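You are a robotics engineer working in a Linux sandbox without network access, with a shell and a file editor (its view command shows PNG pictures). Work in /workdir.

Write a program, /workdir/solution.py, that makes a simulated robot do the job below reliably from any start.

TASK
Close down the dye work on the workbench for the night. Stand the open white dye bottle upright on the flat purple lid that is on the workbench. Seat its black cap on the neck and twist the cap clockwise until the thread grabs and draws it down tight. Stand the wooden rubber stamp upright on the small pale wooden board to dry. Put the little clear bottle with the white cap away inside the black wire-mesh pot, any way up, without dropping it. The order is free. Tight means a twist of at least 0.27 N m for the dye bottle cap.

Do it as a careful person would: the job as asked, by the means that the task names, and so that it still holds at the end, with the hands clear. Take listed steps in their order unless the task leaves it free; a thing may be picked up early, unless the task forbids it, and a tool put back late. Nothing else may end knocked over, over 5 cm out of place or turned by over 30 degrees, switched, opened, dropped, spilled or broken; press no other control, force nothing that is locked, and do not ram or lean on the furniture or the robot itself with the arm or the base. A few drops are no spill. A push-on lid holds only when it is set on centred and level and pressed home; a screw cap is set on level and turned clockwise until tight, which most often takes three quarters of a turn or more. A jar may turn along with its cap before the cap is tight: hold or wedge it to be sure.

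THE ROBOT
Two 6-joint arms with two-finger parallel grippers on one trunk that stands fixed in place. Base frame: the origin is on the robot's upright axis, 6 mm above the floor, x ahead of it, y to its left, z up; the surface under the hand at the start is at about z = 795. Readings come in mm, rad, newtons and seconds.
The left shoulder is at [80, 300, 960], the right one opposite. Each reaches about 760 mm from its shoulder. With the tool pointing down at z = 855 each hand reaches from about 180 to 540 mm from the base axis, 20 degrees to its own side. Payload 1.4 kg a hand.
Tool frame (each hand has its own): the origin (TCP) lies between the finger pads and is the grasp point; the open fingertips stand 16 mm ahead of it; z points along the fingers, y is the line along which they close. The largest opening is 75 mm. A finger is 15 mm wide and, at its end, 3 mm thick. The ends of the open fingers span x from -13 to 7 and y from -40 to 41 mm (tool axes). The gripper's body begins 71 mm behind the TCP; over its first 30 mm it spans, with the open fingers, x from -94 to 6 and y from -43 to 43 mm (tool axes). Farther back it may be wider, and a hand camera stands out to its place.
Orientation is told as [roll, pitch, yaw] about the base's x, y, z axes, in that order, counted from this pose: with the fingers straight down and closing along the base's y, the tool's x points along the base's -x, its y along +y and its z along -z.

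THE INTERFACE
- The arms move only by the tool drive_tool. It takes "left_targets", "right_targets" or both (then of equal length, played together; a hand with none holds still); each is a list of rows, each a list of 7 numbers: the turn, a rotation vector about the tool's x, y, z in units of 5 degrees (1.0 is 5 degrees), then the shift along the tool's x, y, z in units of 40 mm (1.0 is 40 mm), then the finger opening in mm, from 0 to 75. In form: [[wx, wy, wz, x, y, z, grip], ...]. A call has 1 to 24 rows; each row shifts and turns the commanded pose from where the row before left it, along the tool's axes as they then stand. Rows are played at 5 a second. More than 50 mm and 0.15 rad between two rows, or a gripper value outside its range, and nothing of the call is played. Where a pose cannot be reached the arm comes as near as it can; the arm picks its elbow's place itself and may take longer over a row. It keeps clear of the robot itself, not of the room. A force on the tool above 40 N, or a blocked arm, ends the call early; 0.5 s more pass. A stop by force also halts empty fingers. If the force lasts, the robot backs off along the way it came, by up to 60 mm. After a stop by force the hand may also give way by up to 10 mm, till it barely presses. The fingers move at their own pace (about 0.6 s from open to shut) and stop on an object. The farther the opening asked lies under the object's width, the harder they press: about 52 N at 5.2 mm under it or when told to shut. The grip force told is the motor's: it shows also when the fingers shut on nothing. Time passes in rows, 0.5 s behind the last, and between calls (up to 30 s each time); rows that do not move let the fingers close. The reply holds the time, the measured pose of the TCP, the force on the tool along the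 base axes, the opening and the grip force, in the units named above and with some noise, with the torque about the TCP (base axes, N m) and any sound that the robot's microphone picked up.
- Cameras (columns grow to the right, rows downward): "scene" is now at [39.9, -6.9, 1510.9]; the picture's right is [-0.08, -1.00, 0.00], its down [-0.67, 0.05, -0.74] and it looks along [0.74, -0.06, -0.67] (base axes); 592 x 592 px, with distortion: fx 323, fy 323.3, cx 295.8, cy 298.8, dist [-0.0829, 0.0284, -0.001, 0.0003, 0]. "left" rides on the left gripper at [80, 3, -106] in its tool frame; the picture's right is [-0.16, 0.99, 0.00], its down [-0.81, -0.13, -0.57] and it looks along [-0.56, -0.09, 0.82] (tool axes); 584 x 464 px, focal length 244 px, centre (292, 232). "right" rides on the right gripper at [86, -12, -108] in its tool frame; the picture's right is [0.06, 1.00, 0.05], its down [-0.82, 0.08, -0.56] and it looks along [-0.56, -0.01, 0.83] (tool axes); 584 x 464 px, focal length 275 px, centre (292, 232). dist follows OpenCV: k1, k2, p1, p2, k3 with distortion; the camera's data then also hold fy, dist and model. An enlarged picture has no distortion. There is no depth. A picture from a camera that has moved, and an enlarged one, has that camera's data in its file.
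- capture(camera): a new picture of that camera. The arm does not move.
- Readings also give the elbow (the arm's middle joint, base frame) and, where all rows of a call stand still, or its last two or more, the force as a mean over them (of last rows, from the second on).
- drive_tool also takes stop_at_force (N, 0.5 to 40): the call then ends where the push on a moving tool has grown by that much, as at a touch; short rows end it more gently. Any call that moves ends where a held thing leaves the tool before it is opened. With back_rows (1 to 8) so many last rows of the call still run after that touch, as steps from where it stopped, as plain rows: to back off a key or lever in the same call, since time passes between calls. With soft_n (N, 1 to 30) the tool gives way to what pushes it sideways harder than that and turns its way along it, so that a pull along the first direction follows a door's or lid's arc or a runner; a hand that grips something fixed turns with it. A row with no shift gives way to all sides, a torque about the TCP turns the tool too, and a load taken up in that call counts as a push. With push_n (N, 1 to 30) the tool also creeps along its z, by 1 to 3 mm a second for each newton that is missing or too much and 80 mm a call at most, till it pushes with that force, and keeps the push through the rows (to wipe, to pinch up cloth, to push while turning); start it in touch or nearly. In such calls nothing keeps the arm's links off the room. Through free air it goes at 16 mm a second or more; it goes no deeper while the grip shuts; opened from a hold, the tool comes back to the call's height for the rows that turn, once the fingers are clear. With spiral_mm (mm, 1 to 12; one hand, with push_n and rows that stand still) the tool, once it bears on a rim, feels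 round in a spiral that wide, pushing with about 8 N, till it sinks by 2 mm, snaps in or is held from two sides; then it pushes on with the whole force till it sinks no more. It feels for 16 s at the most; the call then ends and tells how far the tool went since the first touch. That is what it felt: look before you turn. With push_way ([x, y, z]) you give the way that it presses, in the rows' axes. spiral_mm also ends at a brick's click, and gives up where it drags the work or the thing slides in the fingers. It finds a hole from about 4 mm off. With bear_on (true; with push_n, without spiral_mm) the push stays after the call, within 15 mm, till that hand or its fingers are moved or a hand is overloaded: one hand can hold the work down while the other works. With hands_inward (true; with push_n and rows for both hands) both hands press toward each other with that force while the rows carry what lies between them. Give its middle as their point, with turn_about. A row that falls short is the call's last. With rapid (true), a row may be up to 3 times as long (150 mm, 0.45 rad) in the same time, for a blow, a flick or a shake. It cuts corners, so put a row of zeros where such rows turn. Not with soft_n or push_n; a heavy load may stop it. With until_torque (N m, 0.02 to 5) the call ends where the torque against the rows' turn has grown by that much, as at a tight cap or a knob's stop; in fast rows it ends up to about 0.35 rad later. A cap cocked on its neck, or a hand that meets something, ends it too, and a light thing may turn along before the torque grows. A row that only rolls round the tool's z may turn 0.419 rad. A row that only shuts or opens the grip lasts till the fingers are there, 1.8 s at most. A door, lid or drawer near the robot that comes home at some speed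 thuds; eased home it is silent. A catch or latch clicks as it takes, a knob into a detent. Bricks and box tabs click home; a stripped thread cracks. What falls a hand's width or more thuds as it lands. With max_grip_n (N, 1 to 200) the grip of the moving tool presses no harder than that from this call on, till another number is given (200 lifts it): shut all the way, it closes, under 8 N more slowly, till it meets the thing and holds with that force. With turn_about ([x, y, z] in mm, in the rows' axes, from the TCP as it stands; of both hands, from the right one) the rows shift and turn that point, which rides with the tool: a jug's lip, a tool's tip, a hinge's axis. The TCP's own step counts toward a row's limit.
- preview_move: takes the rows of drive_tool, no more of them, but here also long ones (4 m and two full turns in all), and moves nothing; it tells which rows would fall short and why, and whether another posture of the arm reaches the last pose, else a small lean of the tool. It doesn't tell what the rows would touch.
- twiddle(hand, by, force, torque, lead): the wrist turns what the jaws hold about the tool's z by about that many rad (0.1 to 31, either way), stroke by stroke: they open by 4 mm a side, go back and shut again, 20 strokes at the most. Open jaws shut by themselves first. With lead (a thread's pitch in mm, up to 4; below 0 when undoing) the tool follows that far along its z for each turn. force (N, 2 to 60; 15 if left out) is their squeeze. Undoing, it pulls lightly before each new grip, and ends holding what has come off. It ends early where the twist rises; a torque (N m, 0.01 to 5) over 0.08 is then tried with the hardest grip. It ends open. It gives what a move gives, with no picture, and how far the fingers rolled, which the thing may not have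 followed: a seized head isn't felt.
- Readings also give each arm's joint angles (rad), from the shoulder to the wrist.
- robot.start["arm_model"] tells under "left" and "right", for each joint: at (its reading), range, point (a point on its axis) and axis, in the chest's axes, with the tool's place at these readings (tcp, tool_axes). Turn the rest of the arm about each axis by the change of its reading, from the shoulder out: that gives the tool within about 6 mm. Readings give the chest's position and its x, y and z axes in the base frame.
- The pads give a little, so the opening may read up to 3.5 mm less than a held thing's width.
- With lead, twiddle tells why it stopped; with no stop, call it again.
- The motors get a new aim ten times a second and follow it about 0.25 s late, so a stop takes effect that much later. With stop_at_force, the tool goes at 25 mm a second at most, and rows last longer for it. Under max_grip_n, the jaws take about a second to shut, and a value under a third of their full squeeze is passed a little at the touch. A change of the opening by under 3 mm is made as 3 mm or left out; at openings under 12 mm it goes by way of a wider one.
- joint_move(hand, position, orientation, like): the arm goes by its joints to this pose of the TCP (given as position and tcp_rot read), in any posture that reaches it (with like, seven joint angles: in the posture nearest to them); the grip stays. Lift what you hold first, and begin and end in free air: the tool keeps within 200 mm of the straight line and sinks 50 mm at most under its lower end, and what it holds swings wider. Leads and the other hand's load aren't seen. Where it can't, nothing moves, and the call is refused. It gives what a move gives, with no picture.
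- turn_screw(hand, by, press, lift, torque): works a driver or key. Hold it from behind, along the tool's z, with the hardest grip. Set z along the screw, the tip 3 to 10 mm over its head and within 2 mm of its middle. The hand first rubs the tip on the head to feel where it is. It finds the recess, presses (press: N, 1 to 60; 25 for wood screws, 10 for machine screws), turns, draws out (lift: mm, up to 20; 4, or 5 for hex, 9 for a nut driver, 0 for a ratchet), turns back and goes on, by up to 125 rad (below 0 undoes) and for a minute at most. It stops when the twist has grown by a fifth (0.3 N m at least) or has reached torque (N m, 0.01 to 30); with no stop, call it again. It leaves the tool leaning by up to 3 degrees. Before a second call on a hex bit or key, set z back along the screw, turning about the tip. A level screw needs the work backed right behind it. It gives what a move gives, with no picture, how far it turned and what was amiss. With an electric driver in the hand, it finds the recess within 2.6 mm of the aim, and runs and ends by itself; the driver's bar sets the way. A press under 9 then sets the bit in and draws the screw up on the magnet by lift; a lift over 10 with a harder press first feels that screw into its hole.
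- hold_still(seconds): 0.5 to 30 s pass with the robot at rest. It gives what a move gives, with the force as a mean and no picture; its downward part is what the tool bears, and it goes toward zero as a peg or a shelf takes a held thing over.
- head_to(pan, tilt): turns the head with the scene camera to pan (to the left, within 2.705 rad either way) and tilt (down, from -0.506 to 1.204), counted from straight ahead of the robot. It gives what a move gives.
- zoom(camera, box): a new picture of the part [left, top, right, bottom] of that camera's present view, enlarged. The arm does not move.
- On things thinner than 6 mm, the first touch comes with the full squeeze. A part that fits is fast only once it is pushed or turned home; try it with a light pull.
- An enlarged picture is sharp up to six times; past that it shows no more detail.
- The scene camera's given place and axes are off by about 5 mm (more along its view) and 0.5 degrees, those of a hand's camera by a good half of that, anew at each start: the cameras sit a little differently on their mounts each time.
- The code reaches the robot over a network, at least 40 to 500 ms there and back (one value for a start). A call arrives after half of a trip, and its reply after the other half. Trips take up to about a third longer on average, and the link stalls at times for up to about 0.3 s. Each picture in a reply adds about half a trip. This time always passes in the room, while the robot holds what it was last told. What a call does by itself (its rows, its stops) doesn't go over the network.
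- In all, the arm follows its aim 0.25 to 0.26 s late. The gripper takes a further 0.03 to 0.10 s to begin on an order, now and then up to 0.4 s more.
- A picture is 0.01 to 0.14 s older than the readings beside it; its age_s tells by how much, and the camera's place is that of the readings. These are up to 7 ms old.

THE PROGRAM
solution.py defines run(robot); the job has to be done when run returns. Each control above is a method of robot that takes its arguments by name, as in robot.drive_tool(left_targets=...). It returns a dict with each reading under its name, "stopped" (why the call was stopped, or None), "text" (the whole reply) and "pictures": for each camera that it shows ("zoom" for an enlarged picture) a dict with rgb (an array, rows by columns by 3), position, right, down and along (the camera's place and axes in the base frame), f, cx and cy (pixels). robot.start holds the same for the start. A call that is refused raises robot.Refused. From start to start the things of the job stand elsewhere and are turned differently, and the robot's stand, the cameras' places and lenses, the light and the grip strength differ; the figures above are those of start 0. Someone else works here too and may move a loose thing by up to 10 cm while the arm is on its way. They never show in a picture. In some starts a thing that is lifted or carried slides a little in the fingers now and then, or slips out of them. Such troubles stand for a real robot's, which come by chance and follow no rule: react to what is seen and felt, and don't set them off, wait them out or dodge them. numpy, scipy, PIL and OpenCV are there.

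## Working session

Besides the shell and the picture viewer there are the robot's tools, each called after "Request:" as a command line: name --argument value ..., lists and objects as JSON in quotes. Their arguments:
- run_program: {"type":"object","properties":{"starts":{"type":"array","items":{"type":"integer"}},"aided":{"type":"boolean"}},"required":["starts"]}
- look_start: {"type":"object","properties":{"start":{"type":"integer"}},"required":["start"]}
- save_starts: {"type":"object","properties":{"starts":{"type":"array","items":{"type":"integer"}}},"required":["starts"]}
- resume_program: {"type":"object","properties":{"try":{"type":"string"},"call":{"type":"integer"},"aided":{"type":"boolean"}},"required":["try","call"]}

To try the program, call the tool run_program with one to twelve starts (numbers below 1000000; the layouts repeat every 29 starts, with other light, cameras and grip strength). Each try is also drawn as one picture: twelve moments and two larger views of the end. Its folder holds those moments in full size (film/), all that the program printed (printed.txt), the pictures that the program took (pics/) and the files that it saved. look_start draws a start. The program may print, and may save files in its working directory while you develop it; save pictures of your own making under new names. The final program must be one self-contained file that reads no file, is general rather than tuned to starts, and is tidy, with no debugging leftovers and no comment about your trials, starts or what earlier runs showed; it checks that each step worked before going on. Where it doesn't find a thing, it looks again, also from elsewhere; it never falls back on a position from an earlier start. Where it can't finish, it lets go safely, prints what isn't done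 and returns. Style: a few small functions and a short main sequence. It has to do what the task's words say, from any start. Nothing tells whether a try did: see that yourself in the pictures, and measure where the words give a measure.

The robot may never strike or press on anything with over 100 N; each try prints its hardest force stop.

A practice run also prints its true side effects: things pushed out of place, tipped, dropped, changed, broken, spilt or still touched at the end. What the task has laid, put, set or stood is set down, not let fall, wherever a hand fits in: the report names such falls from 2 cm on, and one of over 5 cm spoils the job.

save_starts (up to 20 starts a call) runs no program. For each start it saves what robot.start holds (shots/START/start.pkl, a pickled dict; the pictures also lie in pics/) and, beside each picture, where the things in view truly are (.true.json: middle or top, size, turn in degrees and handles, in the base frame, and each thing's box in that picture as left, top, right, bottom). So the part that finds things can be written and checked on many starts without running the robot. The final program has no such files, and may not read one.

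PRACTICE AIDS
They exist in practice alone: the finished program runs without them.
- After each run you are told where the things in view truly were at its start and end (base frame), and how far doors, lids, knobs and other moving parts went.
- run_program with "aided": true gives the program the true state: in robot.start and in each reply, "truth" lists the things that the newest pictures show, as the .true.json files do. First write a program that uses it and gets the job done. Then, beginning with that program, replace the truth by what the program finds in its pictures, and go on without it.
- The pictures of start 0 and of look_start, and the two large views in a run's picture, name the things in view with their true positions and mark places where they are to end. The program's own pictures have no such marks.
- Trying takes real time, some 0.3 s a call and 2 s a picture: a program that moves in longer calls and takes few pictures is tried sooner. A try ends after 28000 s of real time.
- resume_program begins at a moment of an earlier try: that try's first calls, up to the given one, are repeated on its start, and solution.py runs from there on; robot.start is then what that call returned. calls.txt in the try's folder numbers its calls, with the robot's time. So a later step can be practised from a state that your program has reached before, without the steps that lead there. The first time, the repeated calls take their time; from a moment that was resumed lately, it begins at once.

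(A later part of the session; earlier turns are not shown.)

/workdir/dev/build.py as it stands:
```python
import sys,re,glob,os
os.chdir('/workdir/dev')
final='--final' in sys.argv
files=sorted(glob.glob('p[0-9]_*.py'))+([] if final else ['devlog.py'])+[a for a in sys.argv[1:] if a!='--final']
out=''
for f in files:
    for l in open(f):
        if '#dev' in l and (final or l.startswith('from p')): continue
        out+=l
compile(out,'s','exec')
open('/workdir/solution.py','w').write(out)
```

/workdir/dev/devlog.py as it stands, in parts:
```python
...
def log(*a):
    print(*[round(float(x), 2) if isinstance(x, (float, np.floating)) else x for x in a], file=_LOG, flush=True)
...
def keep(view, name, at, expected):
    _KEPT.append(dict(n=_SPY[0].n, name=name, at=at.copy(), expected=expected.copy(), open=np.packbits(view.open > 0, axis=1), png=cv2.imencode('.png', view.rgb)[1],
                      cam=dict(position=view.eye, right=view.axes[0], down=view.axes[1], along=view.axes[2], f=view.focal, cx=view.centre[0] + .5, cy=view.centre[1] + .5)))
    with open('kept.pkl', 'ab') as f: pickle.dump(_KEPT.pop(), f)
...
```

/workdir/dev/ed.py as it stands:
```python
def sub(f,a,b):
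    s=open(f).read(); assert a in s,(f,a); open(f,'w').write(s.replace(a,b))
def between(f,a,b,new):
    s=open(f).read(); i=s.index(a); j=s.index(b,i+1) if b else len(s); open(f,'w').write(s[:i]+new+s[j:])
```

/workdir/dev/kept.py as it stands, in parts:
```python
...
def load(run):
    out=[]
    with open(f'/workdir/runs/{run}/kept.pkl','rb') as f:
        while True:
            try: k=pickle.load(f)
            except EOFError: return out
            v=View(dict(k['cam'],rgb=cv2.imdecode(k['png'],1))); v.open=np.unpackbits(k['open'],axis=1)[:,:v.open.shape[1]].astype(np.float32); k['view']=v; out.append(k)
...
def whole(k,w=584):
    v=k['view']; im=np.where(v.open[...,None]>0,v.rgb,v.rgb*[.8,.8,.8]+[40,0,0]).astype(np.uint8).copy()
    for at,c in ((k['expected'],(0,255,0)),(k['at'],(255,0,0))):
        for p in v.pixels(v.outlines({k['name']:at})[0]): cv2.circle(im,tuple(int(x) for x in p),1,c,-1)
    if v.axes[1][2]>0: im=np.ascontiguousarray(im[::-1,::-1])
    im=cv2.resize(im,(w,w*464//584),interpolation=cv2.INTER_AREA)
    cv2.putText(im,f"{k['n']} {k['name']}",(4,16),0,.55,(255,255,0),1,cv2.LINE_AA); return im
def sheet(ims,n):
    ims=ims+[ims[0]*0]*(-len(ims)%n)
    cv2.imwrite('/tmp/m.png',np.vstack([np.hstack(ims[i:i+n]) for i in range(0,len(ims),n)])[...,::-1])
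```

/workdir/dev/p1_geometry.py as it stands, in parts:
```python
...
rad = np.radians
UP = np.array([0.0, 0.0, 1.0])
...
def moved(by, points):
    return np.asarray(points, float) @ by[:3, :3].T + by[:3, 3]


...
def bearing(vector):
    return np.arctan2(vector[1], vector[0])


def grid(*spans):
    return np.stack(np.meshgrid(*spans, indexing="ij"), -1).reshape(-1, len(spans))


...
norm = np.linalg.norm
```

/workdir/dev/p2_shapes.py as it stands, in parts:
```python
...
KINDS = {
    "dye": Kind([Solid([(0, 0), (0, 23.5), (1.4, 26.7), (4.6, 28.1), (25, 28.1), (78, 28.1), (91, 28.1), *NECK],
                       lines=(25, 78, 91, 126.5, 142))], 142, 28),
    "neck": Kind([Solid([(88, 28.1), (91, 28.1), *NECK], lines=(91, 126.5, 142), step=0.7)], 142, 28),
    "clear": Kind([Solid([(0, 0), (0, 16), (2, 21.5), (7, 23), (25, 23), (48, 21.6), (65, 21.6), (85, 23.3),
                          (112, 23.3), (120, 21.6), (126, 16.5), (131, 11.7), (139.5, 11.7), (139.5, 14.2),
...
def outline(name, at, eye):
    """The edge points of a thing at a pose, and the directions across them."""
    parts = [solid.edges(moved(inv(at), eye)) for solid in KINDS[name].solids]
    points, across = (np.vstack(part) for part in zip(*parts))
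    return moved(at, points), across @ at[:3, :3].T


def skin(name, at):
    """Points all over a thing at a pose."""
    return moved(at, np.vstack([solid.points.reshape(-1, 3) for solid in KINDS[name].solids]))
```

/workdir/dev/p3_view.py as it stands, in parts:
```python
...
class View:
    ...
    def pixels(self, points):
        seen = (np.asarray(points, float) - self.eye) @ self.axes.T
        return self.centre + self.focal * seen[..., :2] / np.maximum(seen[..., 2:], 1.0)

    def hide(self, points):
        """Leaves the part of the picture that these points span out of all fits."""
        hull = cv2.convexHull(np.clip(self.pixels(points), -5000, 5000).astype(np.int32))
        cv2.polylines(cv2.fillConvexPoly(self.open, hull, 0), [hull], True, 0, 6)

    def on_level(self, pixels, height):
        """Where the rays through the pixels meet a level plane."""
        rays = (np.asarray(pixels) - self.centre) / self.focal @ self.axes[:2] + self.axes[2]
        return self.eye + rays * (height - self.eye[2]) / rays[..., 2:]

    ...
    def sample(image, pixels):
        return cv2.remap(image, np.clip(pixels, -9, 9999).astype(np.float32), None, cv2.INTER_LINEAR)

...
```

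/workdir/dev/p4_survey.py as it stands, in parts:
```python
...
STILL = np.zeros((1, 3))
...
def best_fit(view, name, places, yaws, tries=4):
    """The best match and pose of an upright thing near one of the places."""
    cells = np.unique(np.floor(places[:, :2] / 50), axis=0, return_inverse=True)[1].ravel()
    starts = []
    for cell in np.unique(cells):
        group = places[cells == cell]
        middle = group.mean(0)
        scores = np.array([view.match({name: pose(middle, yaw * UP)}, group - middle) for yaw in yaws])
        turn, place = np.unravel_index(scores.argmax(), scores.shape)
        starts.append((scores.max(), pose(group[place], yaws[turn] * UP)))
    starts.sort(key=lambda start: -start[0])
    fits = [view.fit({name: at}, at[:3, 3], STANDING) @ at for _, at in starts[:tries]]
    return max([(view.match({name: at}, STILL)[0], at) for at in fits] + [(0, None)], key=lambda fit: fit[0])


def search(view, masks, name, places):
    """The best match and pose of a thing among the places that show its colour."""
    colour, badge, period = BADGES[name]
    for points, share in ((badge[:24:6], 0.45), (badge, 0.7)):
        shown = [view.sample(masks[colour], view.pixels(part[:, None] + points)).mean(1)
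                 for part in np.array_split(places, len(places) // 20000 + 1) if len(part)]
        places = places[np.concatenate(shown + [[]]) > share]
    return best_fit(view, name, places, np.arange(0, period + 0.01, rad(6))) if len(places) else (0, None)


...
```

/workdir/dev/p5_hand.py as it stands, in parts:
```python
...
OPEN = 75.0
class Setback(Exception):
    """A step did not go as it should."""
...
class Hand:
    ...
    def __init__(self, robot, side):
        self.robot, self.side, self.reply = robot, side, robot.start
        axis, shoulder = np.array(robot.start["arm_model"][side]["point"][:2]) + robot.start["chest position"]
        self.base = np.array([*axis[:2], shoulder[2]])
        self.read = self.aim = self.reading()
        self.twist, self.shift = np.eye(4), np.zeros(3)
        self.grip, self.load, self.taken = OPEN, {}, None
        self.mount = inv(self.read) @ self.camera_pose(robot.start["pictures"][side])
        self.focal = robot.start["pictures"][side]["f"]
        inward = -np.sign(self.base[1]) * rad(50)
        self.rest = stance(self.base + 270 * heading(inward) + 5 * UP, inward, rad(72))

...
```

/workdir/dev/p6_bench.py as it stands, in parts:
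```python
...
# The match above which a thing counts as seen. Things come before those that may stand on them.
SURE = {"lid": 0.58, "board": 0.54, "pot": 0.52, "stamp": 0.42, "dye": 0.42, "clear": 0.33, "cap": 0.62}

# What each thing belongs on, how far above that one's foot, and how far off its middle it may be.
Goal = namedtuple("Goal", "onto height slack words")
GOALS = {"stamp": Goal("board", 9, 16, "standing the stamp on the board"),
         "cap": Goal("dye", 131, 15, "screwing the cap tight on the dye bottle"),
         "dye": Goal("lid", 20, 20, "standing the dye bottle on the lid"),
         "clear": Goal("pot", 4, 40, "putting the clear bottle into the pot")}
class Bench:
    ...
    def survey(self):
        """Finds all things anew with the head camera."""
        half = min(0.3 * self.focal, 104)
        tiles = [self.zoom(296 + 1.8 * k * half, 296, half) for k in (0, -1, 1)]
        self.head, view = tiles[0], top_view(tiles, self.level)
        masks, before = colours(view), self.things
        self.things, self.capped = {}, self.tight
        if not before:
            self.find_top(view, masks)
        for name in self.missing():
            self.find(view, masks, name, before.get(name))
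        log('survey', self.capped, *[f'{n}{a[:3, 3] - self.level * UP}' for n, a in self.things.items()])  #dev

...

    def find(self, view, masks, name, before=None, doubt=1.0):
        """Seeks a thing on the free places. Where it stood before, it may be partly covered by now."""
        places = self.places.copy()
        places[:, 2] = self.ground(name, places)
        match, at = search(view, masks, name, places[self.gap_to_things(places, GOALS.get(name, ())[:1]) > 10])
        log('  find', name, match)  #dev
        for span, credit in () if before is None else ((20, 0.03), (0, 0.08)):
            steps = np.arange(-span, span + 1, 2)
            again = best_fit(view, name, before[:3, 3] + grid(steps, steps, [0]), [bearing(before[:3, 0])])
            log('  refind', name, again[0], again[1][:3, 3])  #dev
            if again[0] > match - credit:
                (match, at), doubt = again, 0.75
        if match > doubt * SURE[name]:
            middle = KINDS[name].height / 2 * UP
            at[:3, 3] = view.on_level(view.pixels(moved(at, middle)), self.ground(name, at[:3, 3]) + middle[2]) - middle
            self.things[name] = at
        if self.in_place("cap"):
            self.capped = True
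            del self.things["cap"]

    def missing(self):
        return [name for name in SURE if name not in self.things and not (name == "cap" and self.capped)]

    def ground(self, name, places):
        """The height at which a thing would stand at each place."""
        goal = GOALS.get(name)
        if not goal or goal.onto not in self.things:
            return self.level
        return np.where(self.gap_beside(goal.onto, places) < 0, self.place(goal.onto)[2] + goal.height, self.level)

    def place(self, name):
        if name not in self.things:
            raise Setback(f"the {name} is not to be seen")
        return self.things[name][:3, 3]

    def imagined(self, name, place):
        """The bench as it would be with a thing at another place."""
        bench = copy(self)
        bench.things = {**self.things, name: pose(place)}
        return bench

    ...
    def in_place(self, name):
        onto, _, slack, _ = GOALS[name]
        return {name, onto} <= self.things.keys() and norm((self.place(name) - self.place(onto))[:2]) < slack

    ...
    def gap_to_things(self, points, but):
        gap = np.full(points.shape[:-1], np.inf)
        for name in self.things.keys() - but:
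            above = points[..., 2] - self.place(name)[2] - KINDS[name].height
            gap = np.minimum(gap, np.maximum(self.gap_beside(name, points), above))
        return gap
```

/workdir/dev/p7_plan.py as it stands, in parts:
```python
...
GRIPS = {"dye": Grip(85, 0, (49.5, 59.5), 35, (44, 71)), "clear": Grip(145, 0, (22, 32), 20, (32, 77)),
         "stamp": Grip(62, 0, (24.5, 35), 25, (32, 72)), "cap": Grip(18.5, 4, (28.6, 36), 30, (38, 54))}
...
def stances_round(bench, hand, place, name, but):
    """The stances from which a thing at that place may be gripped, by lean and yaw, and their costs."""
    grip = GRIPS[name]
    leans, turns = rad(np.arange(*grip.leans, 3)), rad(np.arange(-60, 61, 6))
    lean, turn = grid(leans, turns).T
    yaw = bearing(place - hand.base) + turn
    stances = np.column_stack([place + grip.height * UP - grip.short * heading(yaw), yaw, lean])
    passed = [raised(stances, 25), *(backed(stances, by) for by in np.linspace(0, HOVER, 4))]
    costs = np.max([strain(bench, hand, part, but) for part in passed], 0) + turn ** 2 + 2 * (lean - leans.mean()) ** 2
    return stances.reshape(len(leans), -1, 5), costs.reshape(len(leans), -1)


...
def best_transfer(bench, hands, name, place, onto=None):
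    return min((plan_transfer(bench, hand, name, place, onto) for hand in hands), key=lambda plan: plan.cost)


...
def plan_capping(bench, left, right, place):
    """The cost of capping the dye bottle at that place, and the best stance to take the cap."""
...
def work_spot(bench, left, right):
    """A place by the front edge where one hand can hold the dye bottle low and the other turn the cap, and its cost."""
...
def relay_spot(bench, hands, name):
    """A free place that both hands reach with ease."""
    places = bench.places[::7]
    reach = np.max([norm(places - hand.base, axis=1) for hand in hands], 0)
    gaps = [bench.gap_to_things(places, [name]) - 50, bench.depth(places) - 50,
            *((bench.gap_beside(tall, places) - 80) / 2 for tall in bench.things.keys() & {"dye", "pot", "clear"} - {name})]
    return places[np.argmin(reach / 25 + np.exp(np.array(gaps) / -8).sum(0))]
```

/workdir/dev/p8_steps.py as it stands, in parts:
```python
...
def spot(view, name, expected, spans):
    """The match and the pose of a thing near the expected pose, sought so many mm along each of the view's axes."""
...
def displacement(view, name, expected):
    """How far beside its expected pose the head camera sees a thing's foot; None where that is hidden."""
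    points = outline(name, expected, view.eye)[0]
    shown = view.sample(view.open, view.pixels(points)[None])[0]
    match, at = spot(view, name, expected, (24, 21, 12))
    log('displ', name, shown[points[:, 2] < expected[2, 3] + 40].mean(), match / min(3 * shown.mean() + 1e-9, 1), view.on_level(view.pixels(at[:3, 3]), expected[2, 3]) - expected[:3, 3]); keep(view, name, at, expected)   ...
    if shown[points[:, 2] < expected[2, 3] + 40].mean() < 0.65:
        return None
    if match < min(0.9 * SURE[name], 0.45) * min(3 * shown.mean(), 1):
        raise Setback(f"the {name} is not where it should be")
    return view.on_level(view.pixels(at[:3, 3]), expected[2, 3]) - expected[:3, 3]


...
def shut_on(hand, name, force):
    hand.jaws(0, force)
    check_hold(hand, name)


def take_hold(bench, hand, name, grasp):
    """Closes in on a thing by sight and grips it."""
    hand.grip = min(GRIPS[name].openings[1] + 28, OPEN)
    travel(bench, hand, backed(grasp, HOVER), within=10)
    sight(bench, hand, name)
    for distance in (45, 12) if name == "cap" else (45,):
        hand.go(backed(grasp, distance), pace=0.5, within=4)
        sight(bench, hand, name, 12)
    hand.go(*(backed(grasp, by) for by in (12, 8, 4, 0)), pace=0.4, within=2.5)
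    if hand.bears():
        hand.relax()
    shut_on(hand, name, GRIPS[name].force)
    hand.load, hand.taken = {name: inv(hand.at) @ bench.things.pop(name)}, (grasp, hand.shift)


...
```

View /tmp/m.png

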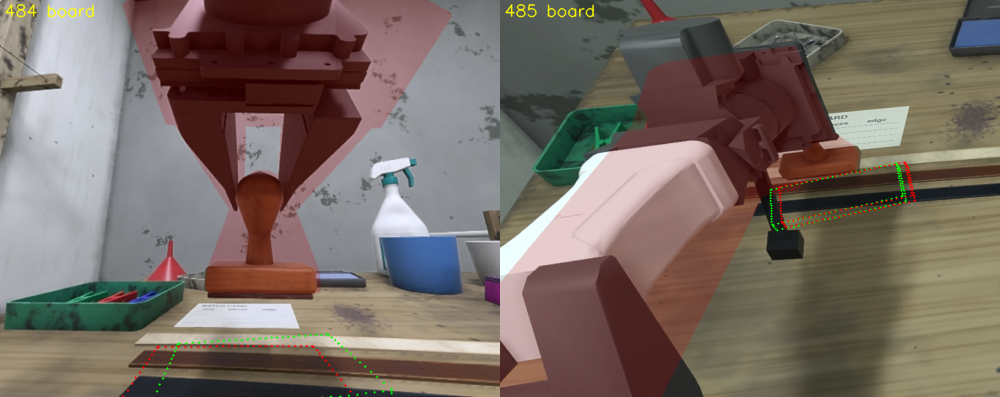

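```bash
cd /workdir/dev && cat > e.py <<'E'
from ed import *
f='p3_view.py'
sub(f,'''    def on_level(self''','''    def without(self, things):
        """A copy of the view in which these things are left out."""
        view = copy(self)
        view.open = self.open.copy()
        for thing in things.items():
            view.hide(skin(*thing))
        return view

    def share(self, mask, points):
        """The share of the points that lie in a mask."""
        return self.sample(mask, self.pixels(points)[None]).mean()

    def on_level(self''')
f='p4_survey.py'
sub(f,'''    return best_fit(view, name, places, np.arange(0, period + 0.01, rad(6))) if len(places) else (0, None)
''','''    if len(places):
        match, at = best_fit(view, name, places, np.arange(0, period + 0.01, rad(6)))
        if view.share(masks[colour], moved(at, badge)) > 0.55:
            return match, at
    return 0, None
''')
sub(f,"max([(view.match({name: at}, STILL)[0], at) for at in fits] + [(0, None)], key","max(((view.match({name: at}, STILL)[0], at) for at in fits), key")
f='p6_bench.py'
sub(f,"self.find(view, masks, name, before.get(name))","self.find(view, masks, name, before)")
between(f,"    def find(self, view","        if self.in_place(\"cap\")",'''    def find(self, view, masks, name, before=(), doubt=1.0):
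        """Seeks a thing on the free places. Where it stood before, others may hide it by now, in part or wholly."""
        places = self.places.copy()
        places[:, 2] = self.ground(name, places)
        match, at = search(view, masks, name, places[self.gap_to_things(places, GOALS.get(name, ())[:1]) > 10])
        log('  find', name, match)  #dev
        if name in before:
            last, view = before[name], view.without({each: before[each] for each in before.keys() & OPAQUE - {name}})
            if view.share(view.open, outline(name, last, view.eye)[0]) < 0.5:
                self.things[name] = last
            for span, credit in () if name in self.things else ((20, 0.03), (0, 0.08)):
                steps = np.arange(-span, span + 1, 2)
                again = best_fit(view, name, last[:3, 3] + grid(steps, steps, [0]), [bearing(last[:3, 0])])
                log('  refind', name, again[0], again[1][:3, 3])  #dev
                if again[0] > match - credit:
                    (match, at), doubt = again, 0.75
        if match > doubt * SURE[name]:
            middle = KINDS[name].height / 2 * UP
            at[:3, 3] = view.on_level(view.pixels(moved(at, middle)), self.ground(name, at[:3, 3]) + middle[2]) - middle
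            self.things[name] = at
''')
sub(f,'''"clear": 0.33, "cap": 0.62}
''','''"clear": 0.33, "cap": 0.62}
OPAQUE = {"dye", "stamp"}
''')
f='p8_steps.py'
between(f,"    shown = view.sample(view.open","        raise Setback(f\"the {name} is not where it should be\")",'''    foot, whole = (view.share(view.open, part) for part in (points[points[:, 2] < expected[2, 3] + 40], points))
    if foot < 0.65:
        log('displ', name, foot)  #dev
        return None
    match, at = spot(view, name, expected, (24, 21, 12))
    log('displ', name, foot, match / min(3 * whole, 1), view.on_level(view.pixels(at[:3, 3]), expected[2, 3]) - expected[:3, 3]); keep(view, name, at, expected)  #dev
    if match < min(0.9 * SURE[name], 0.45) * min(3 * whole, 1):
''')
sub(f,'''    hand.grip = min(GRIPS[name].openings[1] + 28, OPEN)
''','''    hand.grip = min(GRIPS[name].openings[1] + 28, OPEN)
    hand.failed.append(grasp)
''')
sub(f,'''    shut_on(hand, name, GRIPS[name].force)
''','''    shut_on(hand, name, GRIPS[name].force)
    hand.failed.pop()
''')
sub(f,'"""Closes in on a thing by sight and grips it."""','"""Closes in on a thing by sight and grips it. The grasp counts as failed till then."""')
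sub('p5_hand.py',"self.grip, self.load, self.taken = OPEN, {}, None","self.grip, self.load, self.taken, self.failed = OPEN, {}, None, []")
sub('p7_plan.py','''    return stances.reshape(len(leans), -1, 5)''','''    for failed in hand.failed:
        costs[norm((stances - failed) * [1, 1, 1, 100, 100], axis=1) < 30] *= 5
    return stances.reshape(len(leans), -1, 5)''')
E
python3 e.py; ls ../runs/039_start321/*.pkl; sed -n 1,40p dbg.py; ls t*.py | tr '\n' ' '
```

```text
../runs/039_start321/cp_cap1.pkl
../runs/039_start321/cp_cap2.pkl
../runs/039_start321/cp_cap3.pkl
../runs/039_start321/cp_cap4.pkl
../runs/039_start321/cp_cap5.pkl
../runs/039_start321/cp_cap6.pkl
../runs/039_start321/cp_cap7.pkl
../runs/039_start321/cp_cap8.pkl
../runs/039_start321/cp_clear1.pkl
../runs/039_start321/cp_clear2.pkl
../runs/039_start321/cp_stamp1.pkl
../runs/039_start321/kept.pkl
from p3_view import *
from data import *
from mont import mont
np.set_printoptions(precision=2,suppress=True,linewidth=200)
def draw(v,things,k=1,crop=None,flip=False):
    im=cv2.resize(v.rgb,None,fx=k,fy=k,interpolation=cv2.INTER_CUBIC)
    px=(v.pixels(v.outlines(things)[0])+.5)*k-.5
    for u,w in px:
        if abs(u)<5000 and abs(w)<5000: cv2.circle(im,(int(u*16),int(w*16)),16,(0,255,0),-1,cv2.LINE_AA,4)
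    if crop:
        c=(px.min(0)+px.max(0))/2; h=np.ptp(px,axis=0).max()/2*crop
        im=cv2.getRectSubPix(im,(int(2*h),int(2*h)),tuple(c))
    return im[::-1,::-1] if flip else im
import lib0
def truepose(c,T,tcp):
    v=View(c); things={n:pose(P,y*UP) for n,(P,y) in T.items()}
    things={n:a for n,a in things.items() if (a[:3,3]-v.eye)@v.axes[2]>40 and np.all(np.abs(v.pixels(a[:3,3])-v.centre)<v.centre+40)}
    pts,ac=v.outlines(things)
    g=grid(np.arange(-8,8,.4),np.arange(-5,5,.4),np.arange(-4,4.1,1.)); Rs=Rotation.from_rotvec(rad(g)@v.axes).as_matrix()
    px=v.pixels(np.einsum('kij,nj->kni',Rs,pts[::3]-v.eye)+v.eye); st=v.edge_strength(px,ac[::3]); m=(st/(st+.03)).mean(1)
    best=None
    for k in np.argsort(-m)[[0,2,5,10,20]]:
        D=about(v.eye,rad(g[k])@v.axes)
        for re in ((8,8,6,6,4,4,3,3),(3,2,2,1.5,1.5,1.2,1.2)):
            D=v.fit({n:D@a for n,a in things.items()},tcp,np.array([.05]*3+[8]*3),re)@D
        sc=v.match({n:D@a for n,a in things.items()},np.zeros((1,3)))[0]
        if best is None or sc>best[0]: best=sc,D
    return best[0],best[1],v,things
t1.py t10.py t11.py t12.py t13.py t14.py t15.py t16.py t17.py t18.py t19.py t2.py t20.py t21.py t22.py t23.py t24.py t25.py t26.py t27.py t28.py t29.py t3.py t30.py t31.py t32.py t33.py t34.py t35.py t36.py t37.py t38.py t39.py t4.py t40.py t41.py t42.py t43.py t44.py t5.py t6.py t7.py t8.py t9.py 
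```

```bash
cd /workdir/dev && cat > t45.py <<'E'
from sim import *
def restore(path):
    n,start,objs=pickle.load(open('/workdir/runs/'+path,'rb')); out=[]
    for cls,d in objs:
        o=object.__new__(globals()[cls]); o.__dict__.update(d); o.__dict__.setdefault('failed',[]); out.append(o)
    return out
if __name__=='__main__':
    B,L,R=restore('039_start321/cp_cap2.pkl')
    for k in range(4):
        c,g=plan_capping(B,L,R,B.place('dye')); p,c2=work_spot(B,L,R)
        aside=relay_spot(B.imagined('dye',p),[L,R],'cap'); pl=best_transfer(B,[L,R],'cap',aside)
        print(round(c),np.degrees(g[3:]),'spot',p,round(c2),'aside',aside,round(pl.cost),pl.hand.side,round(work_spot(B.imagined('cap',aside),L,R)[1])); R.failed.append(g)
E
python3 t45.py; grep -l "survey()" t*.py; head -3 ../runs/039_start326/calls.txt | cut -c1-200; ls ../runs/039_start326/pics | wc -l; cat ../runs/039_start326/pics/005_zoom.json | tr -d ' \n' | cut -c1-400
```

```text
39 [75. 53.] spot [ 537. -119.  802.] 39 aside [542.   6. 802.] 31 right 10
43 [45. 38.] spot [ 537. -119.  802.] 43 aside [542.   6. 802.] 36 right 10
160 [75. 53.] spot [ 516. -177.  802.] 35 aside [543.   0. 802.] 153 right 11
185 [45. 38.] spot [ 516. -177.  802.] 35 aside [543.   0. 802.] 178 right 11
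t19.py
t20.py
1 1.1 s head_to
2 5.6 s drive_tool
3 10.0 s drive_tool
244
{"position":[36.7,-9.6,1505.5],"right":[-0.1147,-0.9934,0.0],"down":[-0.7106,0.0821,-0.6988],"along":[0.6942,-0.0802,-0.7153],"f":968.5,"cx":333.6,"cy":263.3,"age_s":0.138}
```

```bash
cd /workdir/dev && cat > t46.py <<'E'
from t45 import *
import json
from multiprocessing import Pool
cv2.setNumThreads(1)
class Z:
    def __init__(s,run,n): s.run,s.n=run,n
    def zoom(s,**k):
        s.n+=1; p=f'/workdir/runs/{s.run}/pics/{s.n:03d}_zoom'
        return {'pictures':{'zoom':dict(json.load(open(p+'.json')),rgb=cv2.imread(p+'.png')[...,::-1].copy())}}
def one(p):
    run,cp=p.split('/')[-2:]; n=pickle.load(open(p,'rb'))[0]; B=restore(f'{run}/{cp}')[0]; old=dict(B.things)
    B.robot=Z(run,n-2)
    if n<10: B.things={}; B.level=795.
    try: B.survey()
    except Exception as e: return f'{run} {cp} ERR {e!r}'
    d={k:(B.things[k]-old[k])[:3,3].round() for k in old if k in B.things and norm((B.things[k]-old[k])[:3,3])>3}
    if d or B.missing() or B.things.keys()!=old.keys(): return f'{run} {cp} {d} missing {B.missing()} was {set(SURE)-old.keys()}'
ps=[p for p in sorted(glob.glob('/workdir/runs/*/cp_*.pkl')) if 'over' not in p and any(('/'+a) in p for a in sys.argv[1:])]
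with Pool(2) as P:
    for r in P.imap(one,ps):
        if r: print(r,flush=True)
print(len(ps))
E
time python3 t46.py 039 038
```

```text
038_start303 cp_cap1.pkl ERR FileNotFoundError(2, 'No such file or directory')
038_start303 cp_cap2.pkl ERR FileNotFoundError(2, 'No such file or directory')
038_start303 cp_clear1.pkl ERR FileNotFoundError(2, 'No such file or directory')
038_start303 cp_dye1.pkl ERR FileNotFoundError(2, 'No such file or directory')
038_start303 cp_stamp1.pkl ERR FileNotFoundError(2, 'No such file or directory')
038_start304 cp_cap1.pkl ERR FileNotFoundError(2, 'No such file or directory')
038_start304 cp_cap2.pkl ERR FileNotFoundError(2, 'No such file or directory')
038_start304 cp_clear1.pkl ERR FileNotFoundError(2, 'No such file or directory')
038_start304 cp_dye1.pkl ERR FileNotFoundError(2, 'No such file or directory')
038_start304 cp_stamp1.pkl ERR FileNotFoundError(2, 'No such file or directory')
038_start306 cp_cap1.pkl ERR FileNotFoundError(2, 'No such file or directory')
038_start306 cp_cap2.pkl ERR FileNotFoundError(2, 'No such file or directory')
038_start306 cp_cap3.pkl ERR FileNotFoundError(2, 'No such file or directory')
038_start306 cp_clear1.pkl ERR FileNotFoundError(2, 'No such file or directory')
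038_start306 cp_clear2.pkl ERR FileNotFoundError(2, 'No such file or directory')
038_start306 cp_dye1.pkl ERR FileNotFoundError(2, 'No such file or directory')
038_start306 cp_stamp1.pkl ERR FileNotFoundError(2, 'No such file or directory')
038_start307 cp_cap1.pkl ERR FileNotFoundError(2, 'No such file or directory')
038_start307 cp_cap2.pkl ERR FileNotFoundError(2, 'No such file or directory')
038_start307 cp_cap3.pkl ERR FileNotFoundError(2, 'No such file or directory')
038_start307 cp_clear1.pkl {'dye': array([ -60., -164.,  -20.])} missing [] was {'cap'}
038_start307 cp_clear2.pkl {'clear': array([154., 415.,   0.])} missing [] was {'cap'}
038_start307 cp_dye1.pkl ERR FileNotFoundError(2, 'No such file or directory')
038_start307 cp_stamp1.pkl ERR FileNotFoundError(2, 'No such file or directory')
038_start309 cp_cap1.pkl ERR FileNotFoundError(2, 'No such file or directory')
038_start309 cp_cap2.pkl ERR FileNotFoundError(2, 'No such file or directory')
038_start309 cp_clear1.pkl ERR FileNotFoundError(2, 'No such file or directory')
038_start309 cp_dye1.pkl ERR FileNotFoundError(2, 'No such file or directory')
038_start312 cp_cap1.pkl ERR FileNotFoundError(2, 'No such file or directory')
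038_start312 cp_cap2.pkl ERR FileNotFoundError(2, 'No such file or directory')
038_start312 cp_clear1.pkl ERR FileNotFoundError(2, 'No such file or directory')
038_start312 cp_dye1.pkl ERR FileNotFoundError(2, 'No such file or directory')
038_start312 cp_stamp1.pkl ERR FileNotFoundError(2, 'No such file or directory')
038_start314 cp_cap1.pkl ERR FileNotFoundError(2, 'No such file or directory')
038_start314 cp_cap2.pkl ERR FileNotFoundError(2, 'No such file or directory')
038_start314 cp_cap3.pkl ERR FileNotFoundError(2, 'No such file or directory')
038_start314 cp_clear1.pkl ERR FileNotFoundError(2, 'No such file or directory')
038_start314 cp_clear2.pkl ERR FileNotFoundError(2, 'No such file or directory')
038_start314 cp_dye1.pkl ERR FileNotFoundError(2, 'No such file or directory')
038_start341 cp_cap1.pkl ERR FileNotFoundError(2, 'No such file or directory')
038_start341 cp_cap2.pkl ERR FileNotFoundError(2, 'No such file or directory')
038_start341 cp_clear1.pkl ERR FileNotFoundError(2, 'No such file or directory')
038_start341 cp_dye1.pkl ERR FileNotFoundError(2, 'No such file or directory')
038_start341 cp_stamp1.pkl ERR FileNotFoundError(2, 'No such file or directory')
039_start315 cp_cap1.pkl ERR FileNotFoundError(2, 'No such file or directory')
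039_start315 cp_cap2.pkl ERR FileNotFoundError(2, 'No such file or directory')
039_start315 cp_cap3.pkl ERR FileNotFoundError(2, 'No such file or directory')
039_start315 cp_clear1.pkl ERR FileNotFoundError(2, 'No such file or directory')
039_start315 cp_dye1.pkl ERR FileNotFoundError(2, 'No such file or directory')
039_start315 cp_stamp1.pkl ERR FileNotFoundError(2, 'No such file or directory')
039_start315 cp_stamp2.pkl ERR FileNotFoundError(2, 'No such file or directory')
039_start315 cp_stamp3.pkl ERR FileNotFoundError(2, 'No such file or directory')
039_start316 cp_cap1.pkl ERR FileNotFoundError(2, 'No such file or directory')
039_start316 cp_cap2.pkl ERR FileNotFoundError(2, 'No such file or directory')
039_start316 cp_clear1.pkl ERR FileNotFoundError(2, 'No such file or directory')
039_start316 cp_clear2.pkl {'clear': array([185., 130.,   0.])} missing [] was {'cap'}
039_start316 cp_dye1.pkl ERR FileNotFoundError(2, 'No such file or directory')
039_start317 cp_cap1.pkl ERR FileNotFoundError(2, 'No such file or directory')
039_start317 cp_cap2.pkl ERR FileNotFoundError(2, 'No such file or directory')
039_start317 cp_clear1.pkl ERR FileNotFoundError(2, 'No such file or directory')
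039_start317 cp_clear2.pkl ERR FileNotFoundError(2, 'No such file or directory')
039_start317 cp_dye1.pkl ERR FileNotFoundError(2, 'No such file or directory')
039_start318 cp_cap1.pkl ERR FileNotFoundError(2, 'No such file or directory')
039_start318 cp_cap2.pkl ERR FileNotFoundError(2, 'No such file or directory')
039_start318 cp_clear1.pkl ERR FileNotFoundError(2, 'No such file or directory')
039_start318 cp_clear2.pkl {'clear': array([ 61., 260.,   0.])} missing [] was {'cap'}
039_start318 cp_dye1.pkl ERR FileNotFoundError(2, 'No such file or directory')
039_start319 cp_cap1.pkl ERR FileNotFoundError(2, 'No such file or directory')
039_start319 cp_cap2.pkl ERR FileNotFoundError(2, 'No such file or directory')
039_start319 cp_clear1.pkl ERR FileNotFoundError(2, 'No such file or directory')
039_start319 cp_clear2.pkl ERR FileNotFoundError(2, 'No such file or directory')
039_start319 cp_dye1.pkl ERR FileNotFoundError(2, 'No such file or directory')
039_start320 cp_cap1.pkl ERR FileNotFoundError(2, 'No such file or directory')
039_start320 cp_cap2.pkl ERR FileNotFoundError(2, 'No such file or directory')
039_start320 cp_clear1.pkl ERR FileNotFoundError(2, 'No such file or directory')
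039_start320 cp_clear2.pkl ERR FileNotFoundError(2, 'No such file or directory')
039_start320 cp_dye1.pkl ERR FileNotFoundError(2, 'No such file or directory')
039_start321 cp_cap1.pkl ERR FileNotFoundError(2, 'No such file or directory')
039_start321 cp_cap2.pkl ERR FileNotFoundError(2, 'No such file or directory')
039_start321 cp_cap3.pkl ERR FileNotFoundError(2, 'No such file or directory')
039_start321 cp_cap4.pkl ERR FileNotFoundError(2, 'No such file or directory')
039_start321 cp_cap5.pkl ERR FileNotFoundError(2, 'No such file or directory')
039_start321 cp_cap6.pkl ERR FileNotFoundError(2, 'No such file or directory')
039_start321 cp_cap7.pkl ERR FileNotFoundError(2, 'No such file or directory')
039_start321 cp_cap8.pkl ERR FileNotFoundError(2, 'No such file or directory')
039_start321 cp_clear1.pkl ERR FileNotFoundError(2, 'No such file or directory')
039_start321 cp_clear2.pkl ERR FileNotFoundError(2, 'No such file or directory')
039_start322 cp_cap1.pkl ERR FileNotFoundError(2, 'No such file or directory')
039_start322 cp_cap2.pkl ERR FileNotFoundError(2, 'No such file or directory')
039_start322 cp_clear1.pkl ERR FileNotFoundError(2, 'No such file or directory')
039_start322 cp_clear2.pkl ERR FileNotFoundError(2, 'No such file or directory')
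039_start322 cp_dye1.pkl ERR FileNotFoundError(2, 'No such file or directory')
039_start322 cp_stamp1.pkl ERR FileNotFoundError(2, 'No such file or directory')
039_start323 cp_cap1.pkl ERR FileNotFoundError(2, 'No such file or directory')
039_start323 cp_cap2.pkl ERR FileNotFoundError(2, 'No such file or directory')
039_start323 cp_clear1.pkl ERR FileNotFoundError(2, 'No such file or directory')
039_start323 cp_clear2.pkl ERR FileNotFoundError(2, 'No such file or directory')
039_start323 cp_dye1.pkl ERR FileNotFoundError(2, 'No such file or directory')
039_start323 cp_stamp1.pkl ERR FileNotFoundError(2, 'No such file or directory')
039_start324 cp_cap1.pkl ERR FileNotFoundError(2, 'No such file or directory')
039_start324 cp_cap2.pkl ERR FileNotFoundError(2, 'No such file or directory')
039_start324 cp_clear1.pkl ERR FileNotFoundError(2, 'No such file or directory')
039_start324 cp_clear2.pkl ERR FileNotFoundError(2, 'No such file or directory')
039_start324 cp_dye1.pkl ERR FileNotFoundError(2, 'No such file or directory')
039_start324 cp_stamp1.pkl ERR FileNotFoundError(2, 'No such file or directory')
039_start325 cp_cap1.pkl ERR FileNotFoundError(2, 'No such file or directory')
039_start325 cp_cap2.pkl ERR FileNotFoundError(2, 'No such file or directory')
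039_start325 cp_clear1.pkl ERR FileNotFoundError(2, 'No such file or directory')
039_start325 cp_dye1.pkl ERR FileNotFoundError(2, 'No such file or directory')
039_start326 cp_cap1.pkl ERR FileNotFoundError(2, 'No such file or directory')
039_start326 cp_cap2.pkl ERR FileNotFoundError(2, 'No such file or directory')
039_start326 cp_clear1.pkl ERR FileNotFoundError(2, 'No such file or directory')
039_start326 cp_clear2.pkl {'clear': array([127., 443.,   0.])} missing ['board'] was {'cap', 'board'}
039_start326 cp_dye1.pkl ERR FileNotFoundError(2, 'No such file or directory')
039_start326 cp_stamp2.pkl ERR FileNotFoundError(2, 'No such file or directory')
039_start326 cp_stamp3.pkl ERR FileNotFoundError(2, 'No such file or directory')
039_start326 cp_stamp4.pkl ERR FileNotFoundError(2, 'No such file or directory')
039_start326 cp_stamp5.pkl ERR FileNotFoundError(2, 'No such file or directory')
039_start326 cp_stamp6.pkl ERR FileNotFoundError(2, 'No such file or directory')
039_start326 cp_stamp7.pkl ERR FileNotFoundError(2, 'No such file or directory')
039_start326 cp_stamp8.pkl ERR FileNotFoundError(2, 'No such file or directory')
131
real	0m57.943s
user	1m47.703s
sys	0m1.054s
```

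```bash
cd /workdir/dev && cat > t46.py <<'E'
from t45 import *
import json
from multiprocessing import Pool
cv2.setNumThreads(1)
class Z:
    def __init__(s,ps): s.ps=list(ps)
    def zoom(s,**k):
        p=s.ps.pop(0); return {'pictures':{'zoom':dict(json.load(open(p)),rgb=cv2.imread(p[:-4]+'png')[...,::-1].copy())}}
def surveys(d):
    J=[(p,json.load(open(p))) for p in sorted(glob.glob(d+'/pics/*_zoom.json'),key=lambda p:int(p.split('/')[-1].split('_')[0]))]
    Zs=[p for p,j in J if j['position'][2]>1300 and abs(j['f']/J[0][1]['f']-1)<.1]
    cps=sorted((p for p in glob.glob(d+'/cp_*.pkl') if 'over' not in p),key=lambda p:pickle.load(open(p,'rb'))[0])
    return [(p,Zs[3*k:3*k+3]) for k,p in enumerate(cps)]
def one(d):
    out=[]
    for k,(p,zs) in enumerate(surveys(d)):
        if os.environ.get('FIRST') and k: break
        run,cp=p.split('/')[-2:]; B=restore(f'{run}/{cp}')[0]; old=dict(B.things); B.robot=Z(zs)
        if not k: B.things={}; B.level=795.
        try: B.survey()
        except Exception as e: return [f'{run} {cp} ERR {e!r}']
        df={k:(B.things[k]-old[k])[:3,3].round() for k in old if k in B.things and norm((B.things[k]-old[k])[:3,3])>3}
        kept=[k for k in old if B.things.get(k) is old[k]]
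        if df or B.missing() or B.things.keys()!=old.keys() or kept: out.append(f'{run} {cp} {df} missing {B.missing()} kept {kept}')
    return out
if __name__=='__main__':
  with Pool(2) as P:
    for r in P.imap(one,[d for a in sys.argv[1:] for d in sorted(glob.glob(f'/workdir/runs/{a}*'))]):
        for l in r: print(l,flush=True)
E
time python3 t46.py 039 038 | head -40
```

```text
039_start315 cp_cap2.pkl {} missing ['cap'] kept []
039_start315 cp_cap3.pkl {} missing ['cap'] kept []
039_start317 cp_cap2.pkl ERR IndexError('pop from empty list')
039_start318 cp_cap2.pkl {} missing [] kept ['cap']
039_start320 cp_cap2.pkl ERR IndexError('pop from empty list')
039_start321 cp_cap2.pkl {} missing [] kept ['cap']
039_start321 cp_cap3.pkl {} missing [] kept ['cap']
039_start321 cp_clear1.pkl {} missing [] kept ['cap']
039_start321 cp_clear2.pkl {} missing [] kept ['cap']
039_start321 cp_cap4.pkl {} missing [] kept ['cap']
039_start321 cp_cap5.pkl {} missing [] kept ['cap']
039_start321 cp_cap6.pkl {} missing [] kept ['cap']
039_start321 cp_cap7.pkl {} missing [] kept ['cap']
039_start321 cp_cap8.pkl {} missing [] kept ['cap']
039_start326 cp_stamp2.pkl {} missing ['board'] kept []
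039_start326 cp_stamp3.pkl {} missing ['board'] kept []
039_start326 cp_clear1.pkl {} missing ['board'] kept []
039_start326 cp_clear2.pkl {} missing ['board'] kept []
039_start326 cp_stamp4.pkl {} missing ['board'] kept []
039_start326 cp_stamp5.pkl {} missing ['board'] kept []
039_start326 cp_stamp6.pkl {} missing ['board'] kept []
039_start326 cp_stamp7.pkl {} missing ['board'] kept []
039_start326 cp_stamp8.pkl {} missing ['board'] kept []
038_start306 cp_clear1.pkl ERR IndexError('pop from empty list')
038_start341 cp_cap2.pkl ERR IndexError('pop from empty list')
real	5m19.875s
user	10m12.472s
sys	0m4.189s
```

```bash
cd /workdir/dev && cat > t47.py <<'E'
from t46 import *
for run,tag,prev in (('039_start326','stamp2','dye1'),('039_start315','cap2','cap1')):
    p,zs=[s for s in surveys('/workdir/runs/'+run) if tag in s[0]][0]
    B=restore(f'{run}/cp_{tag}.pkl')[0]; P=restore(f'{run}/cp_{prev}.pkl')[0]
    B.things={**P.things,'dye':B.things['dye']}; old=dict(B.things); B.robot=Z(zs); B.survey()
    print(B.missing(),{k:(B.things[k]-old[k])[:3,3] for k in old},[k for k in old if B.things.get(k) is old[k]])
E
python3 t47.py; FIRST=1 python3 t46.py 026 028 033 034 035 037 | head
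```

```text
[] {'lid': array([-0., -0.,  0.]), 'board': array([-0., -0.,  0.]), 'pot': array([0., 0., 0.]), 'stamp': array([-0., -0.,  0.]), 'dye': array([-0., -0.,  0.]), 'clear': array([ 0., -0.,  0.])} []
[] {'lid': array([-0., -0.,  0.]), 'board': array([-0., -0.,  0.]), 'pot': array([-0.,  0.,  0.]), 'stamp': array([0., 0., 0.]), 'dye': array([0., 0., 0.]), 'clear': array([-0., -0.,  0.]), 'cap': array([0., 0., 0.])} ['cap']
026_start111 cp_stamp1.pkl {'stamp': array([ 100., -108.,    0.])} missing ['board'] kept []
028_start118 cp_stamp1.pkl {'lid': array([ 2.,  0., -2.]), 'stamp': array([  67., -104.,   -2.]), 'dye': array([-59., 111.,  -2.]), 'cap': array([ 2., -1., -2.])} missing ['board', 'pot', 'clear'] kept []
028_start130 cp_stamp1.pkl {'stamp': array([ -62., -172.,    9.])} missing [] kept []
028_start140 cp_stamp1.pkl {'stamp': array([  93., -108.,   -1.])} missing ['board', 'clear'] kept []
033_start159 cp_stamp1.pkl {'clear': array([ 119., -363.,  -12.])} missing ['lid', 'board', 'pot', 'stamp', 'dye', 'cap'] kept []
033_start170 cp_stamp1.pkl {'stamp': array([-100., -236.,   -0.])} missing [] kept []
034_start174 cp_stamp1.pkl {} missing ['lid', 'board', 'pot', 'stamp', 'dye', 'clear', 'cap'] kept []
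034_start176 cp_stamp1.pkl {'stamp': array([  58., -113.,   -1.]), 'dye': array([-61., 111.,  -1.])} missing ['board', 'pot', 'clear'] kept []
034_start178 cp_stamp1.pkl {} missing ['lid', 'board', 'pot', 'stamp', 'dye', 'clear', 'cap'] kept []
034_start196 cp_stamp1.pkl {'clear': array([  14., -392.,   -2.])} missing ['lid', 'board', 'pot', 'stamp', 'dye', 'cap'] kept []Traceback (most recent call last):
  File "/workdir/dev/t46.py", line 29, in <module>
    for l in r: print(l,flush=True)
                ~~~~~^^^^^^^^^^^^^^
BrokenPipeError: [Errno 32] Broken pipe
Exception ignored on flushing sys.stdout:
BrokenPipeError: [Errno 32] Broken pipe
```

```bash
cd /workdir/dev && ./lg 039_start315 "." 150 | awk '/displ clear/{p=1} p{print}' | grep -v "miss\|find" | sed 's/ T \[[^]]*\]//' | awk 'NR<5 || NR%3==0 || NR>32' | head -30; python3 - <<'E'
from kept import *
K=load('039_start315')
sheet([whole(k,500) for k in K[-3:-1]],2)
E
```

```text
displ clear 1.0 0.26 [-2.6 2.6 0. ]
displ pot 1.0 0.78 [0.6 0.5 0. ]
 #323 t557.3 r n4 [575.6 -506.8 1097.5] [-14.8 -79.5 -6. ] F [-0.9 0.3 -0.7] g 28.1 16.3 
 #324 t558.6 r n3 [580.1 -509.3 1085.9] [-13. -78.3 -7.4] F [-4.1 2.9 -2.5] g 28.1 16.1 
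 #326 t561.3 r n3 [580.5 -508.5 1083.7] [-14.3 -78.2 -5.8] F [0.6 0.1 2. ] g 28.1 16.6 
 #329 t565.2 r n3 [580.4 -509.1 1072.5] [-13.3 -78.3 -7. ] F [0. 0.6 2.1] g 28.1 16.6 
 #332 t569.1 r n3 [580.5 -508.4 1058.9] [-13.3 -78.2 -6.9] F [-0.7 -0.2 1.7] g 28.1 16.9 
 #335 t573.3 r n3 [579.7 -507.9 1053.4] [-14.2 -78.2 -6. ] F [-5.2 1.1 -0.5] g 28.1 16.6 
 #338 t577.2 r n3 [579.2 -508.9 1036.4] [-13.6 -78. -6.7] F [-0.4 0.2 2.5] g 28.1 16.2 
 #341 t581.1 r n3 [579.7 -508.7 1023.1] [-13.6 -78. -6.6] F [0.5 -0.3 2.5] g 28.1 16.1 
 #344 t585.1 r n3 [579.9 -509.1 1012.1] [-14.3 -78.1 -5.9] F [0. 0.1 1.9] g 28.1 16.1 
 #347 t589.0 r n3 [580.5 -508.7 1000.1] [-12.2 -78.5 -8. ] F [-0.1 -0.9 1.8] g 28.1 16.1 
 #350 t592.9 r n3 [580.7 -509. 987.2] [-12.9 -78.1 -7.1] F [1.3 -0.2 1.8] g 28.1 16.3 
 #353 t596.9 r n3 [579.2 -508.2 975.1] [-14. -77.9 -6.2] F [-0.5 -0.4 1.7] g 28.1 15.7 
 #354 t598.2 r n3 [579.8 -509.2 970.4] [-14.6 -78.3 -5.9] F [0.2 -0.3 0.5] g 28.1 16.1 
 #355 t599.5 r n3 [579.8 -509.4 967.6] [-13.3 -78.5 -7.1] F [-0.1 -0.1 1.8] g 28.1 16.5 
 #356 t600.8 r n3 [580.3 -508.5 966.6] [-13.6 -78.6 -6.7] F [-0.3 -0.4 2.8] g 28.1 15.9 
 #357 t602.7 r n3 [580.4 -509.4 966.2] [-14.6 -78.7 -5.7] F [-0.8 0.2 0.4] g 28.1 16.0 
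 #358 t604.0 r n3 [581.3 -509.6 966.2] [-14.8 -79. -5.4] F [-1. 0.7 2.8] g 28.1 16.3 
lowered 0.78
 #359 t605.1 r n2 [582. -508.7 967.4] [-14.9 -79.2 -5.2] F [-0.2 -1.3 0.4] g 28.1 16.5 
 #360 t606.8 r n4 [581.5 -509.2 967.2] [-14.9 -79.1 -5.3] F [0.3 -0.2 1. ] g 60.0 0.0 {'max_grip_n': 200} 
 #361 t609.3 r n9 [501.7 -479.6 984.2] [-13.8 -78.4 -6.4] F [3.1 -0.9 -0.5] g 60.0 0.1 
travel right 5.0 [433. -443. 965.] [233. -93. 965.] [233. -93. 965.]
 #362 t614.5 r n22 [235.7 -103.4 998.6] [-14.1 -77.9 64.6] F [2.3 0.5 2.3] g 60.0 0.0 
 #363 t615.5 r n0 [233.2 -93.2 967.1] [-0.6 -72.1 50.8] F [-1. -0.9 1.7] g 60.0 0.1 {'hand': 'right' 'position': [233.35265461536
 #364 zoom scene
 #365 zoom scene
 #366 zoom scene
survey True lid[575.7 -126. 0. ] board[646. 49.3 0. ] pot[581.6 -500.6 0. ] stamp[649.9 40.7 9. ] dye[579. -125.2 20. ] clear[591.6 -508.9 4. ]
```

View /tmp/m.png

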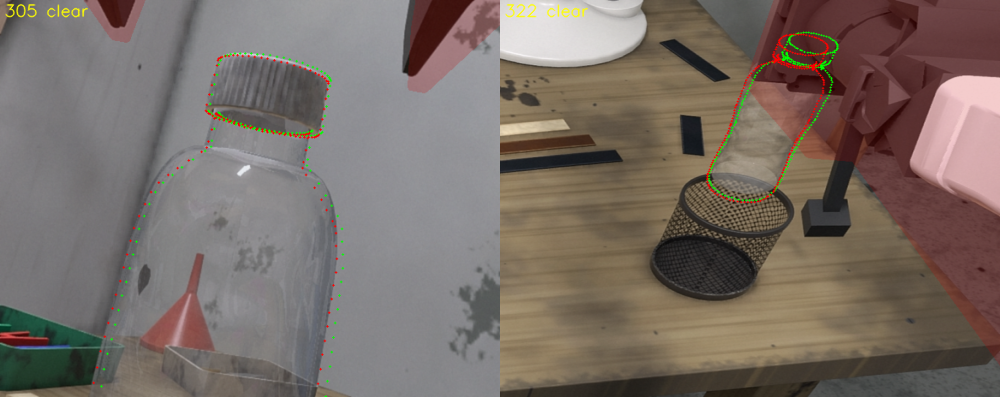

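```bash
cd /workdir/dev && sed -i "s/abs(j\['f'\]\/J\[0\]\[1\]\['f'\]-1)<.1/j['f']\/J[0][1]['f']<1.5 or p in [q for q,_ in J[:3]]/" t46.py && FIRST=1 python3 t46.py 026 028 033 034 035 037 038 039 2>&1 | head
```

```text
(no output)
```

```bash
cd /workdir/dev && python3 build.py job.py
```

```text
(no output)
```

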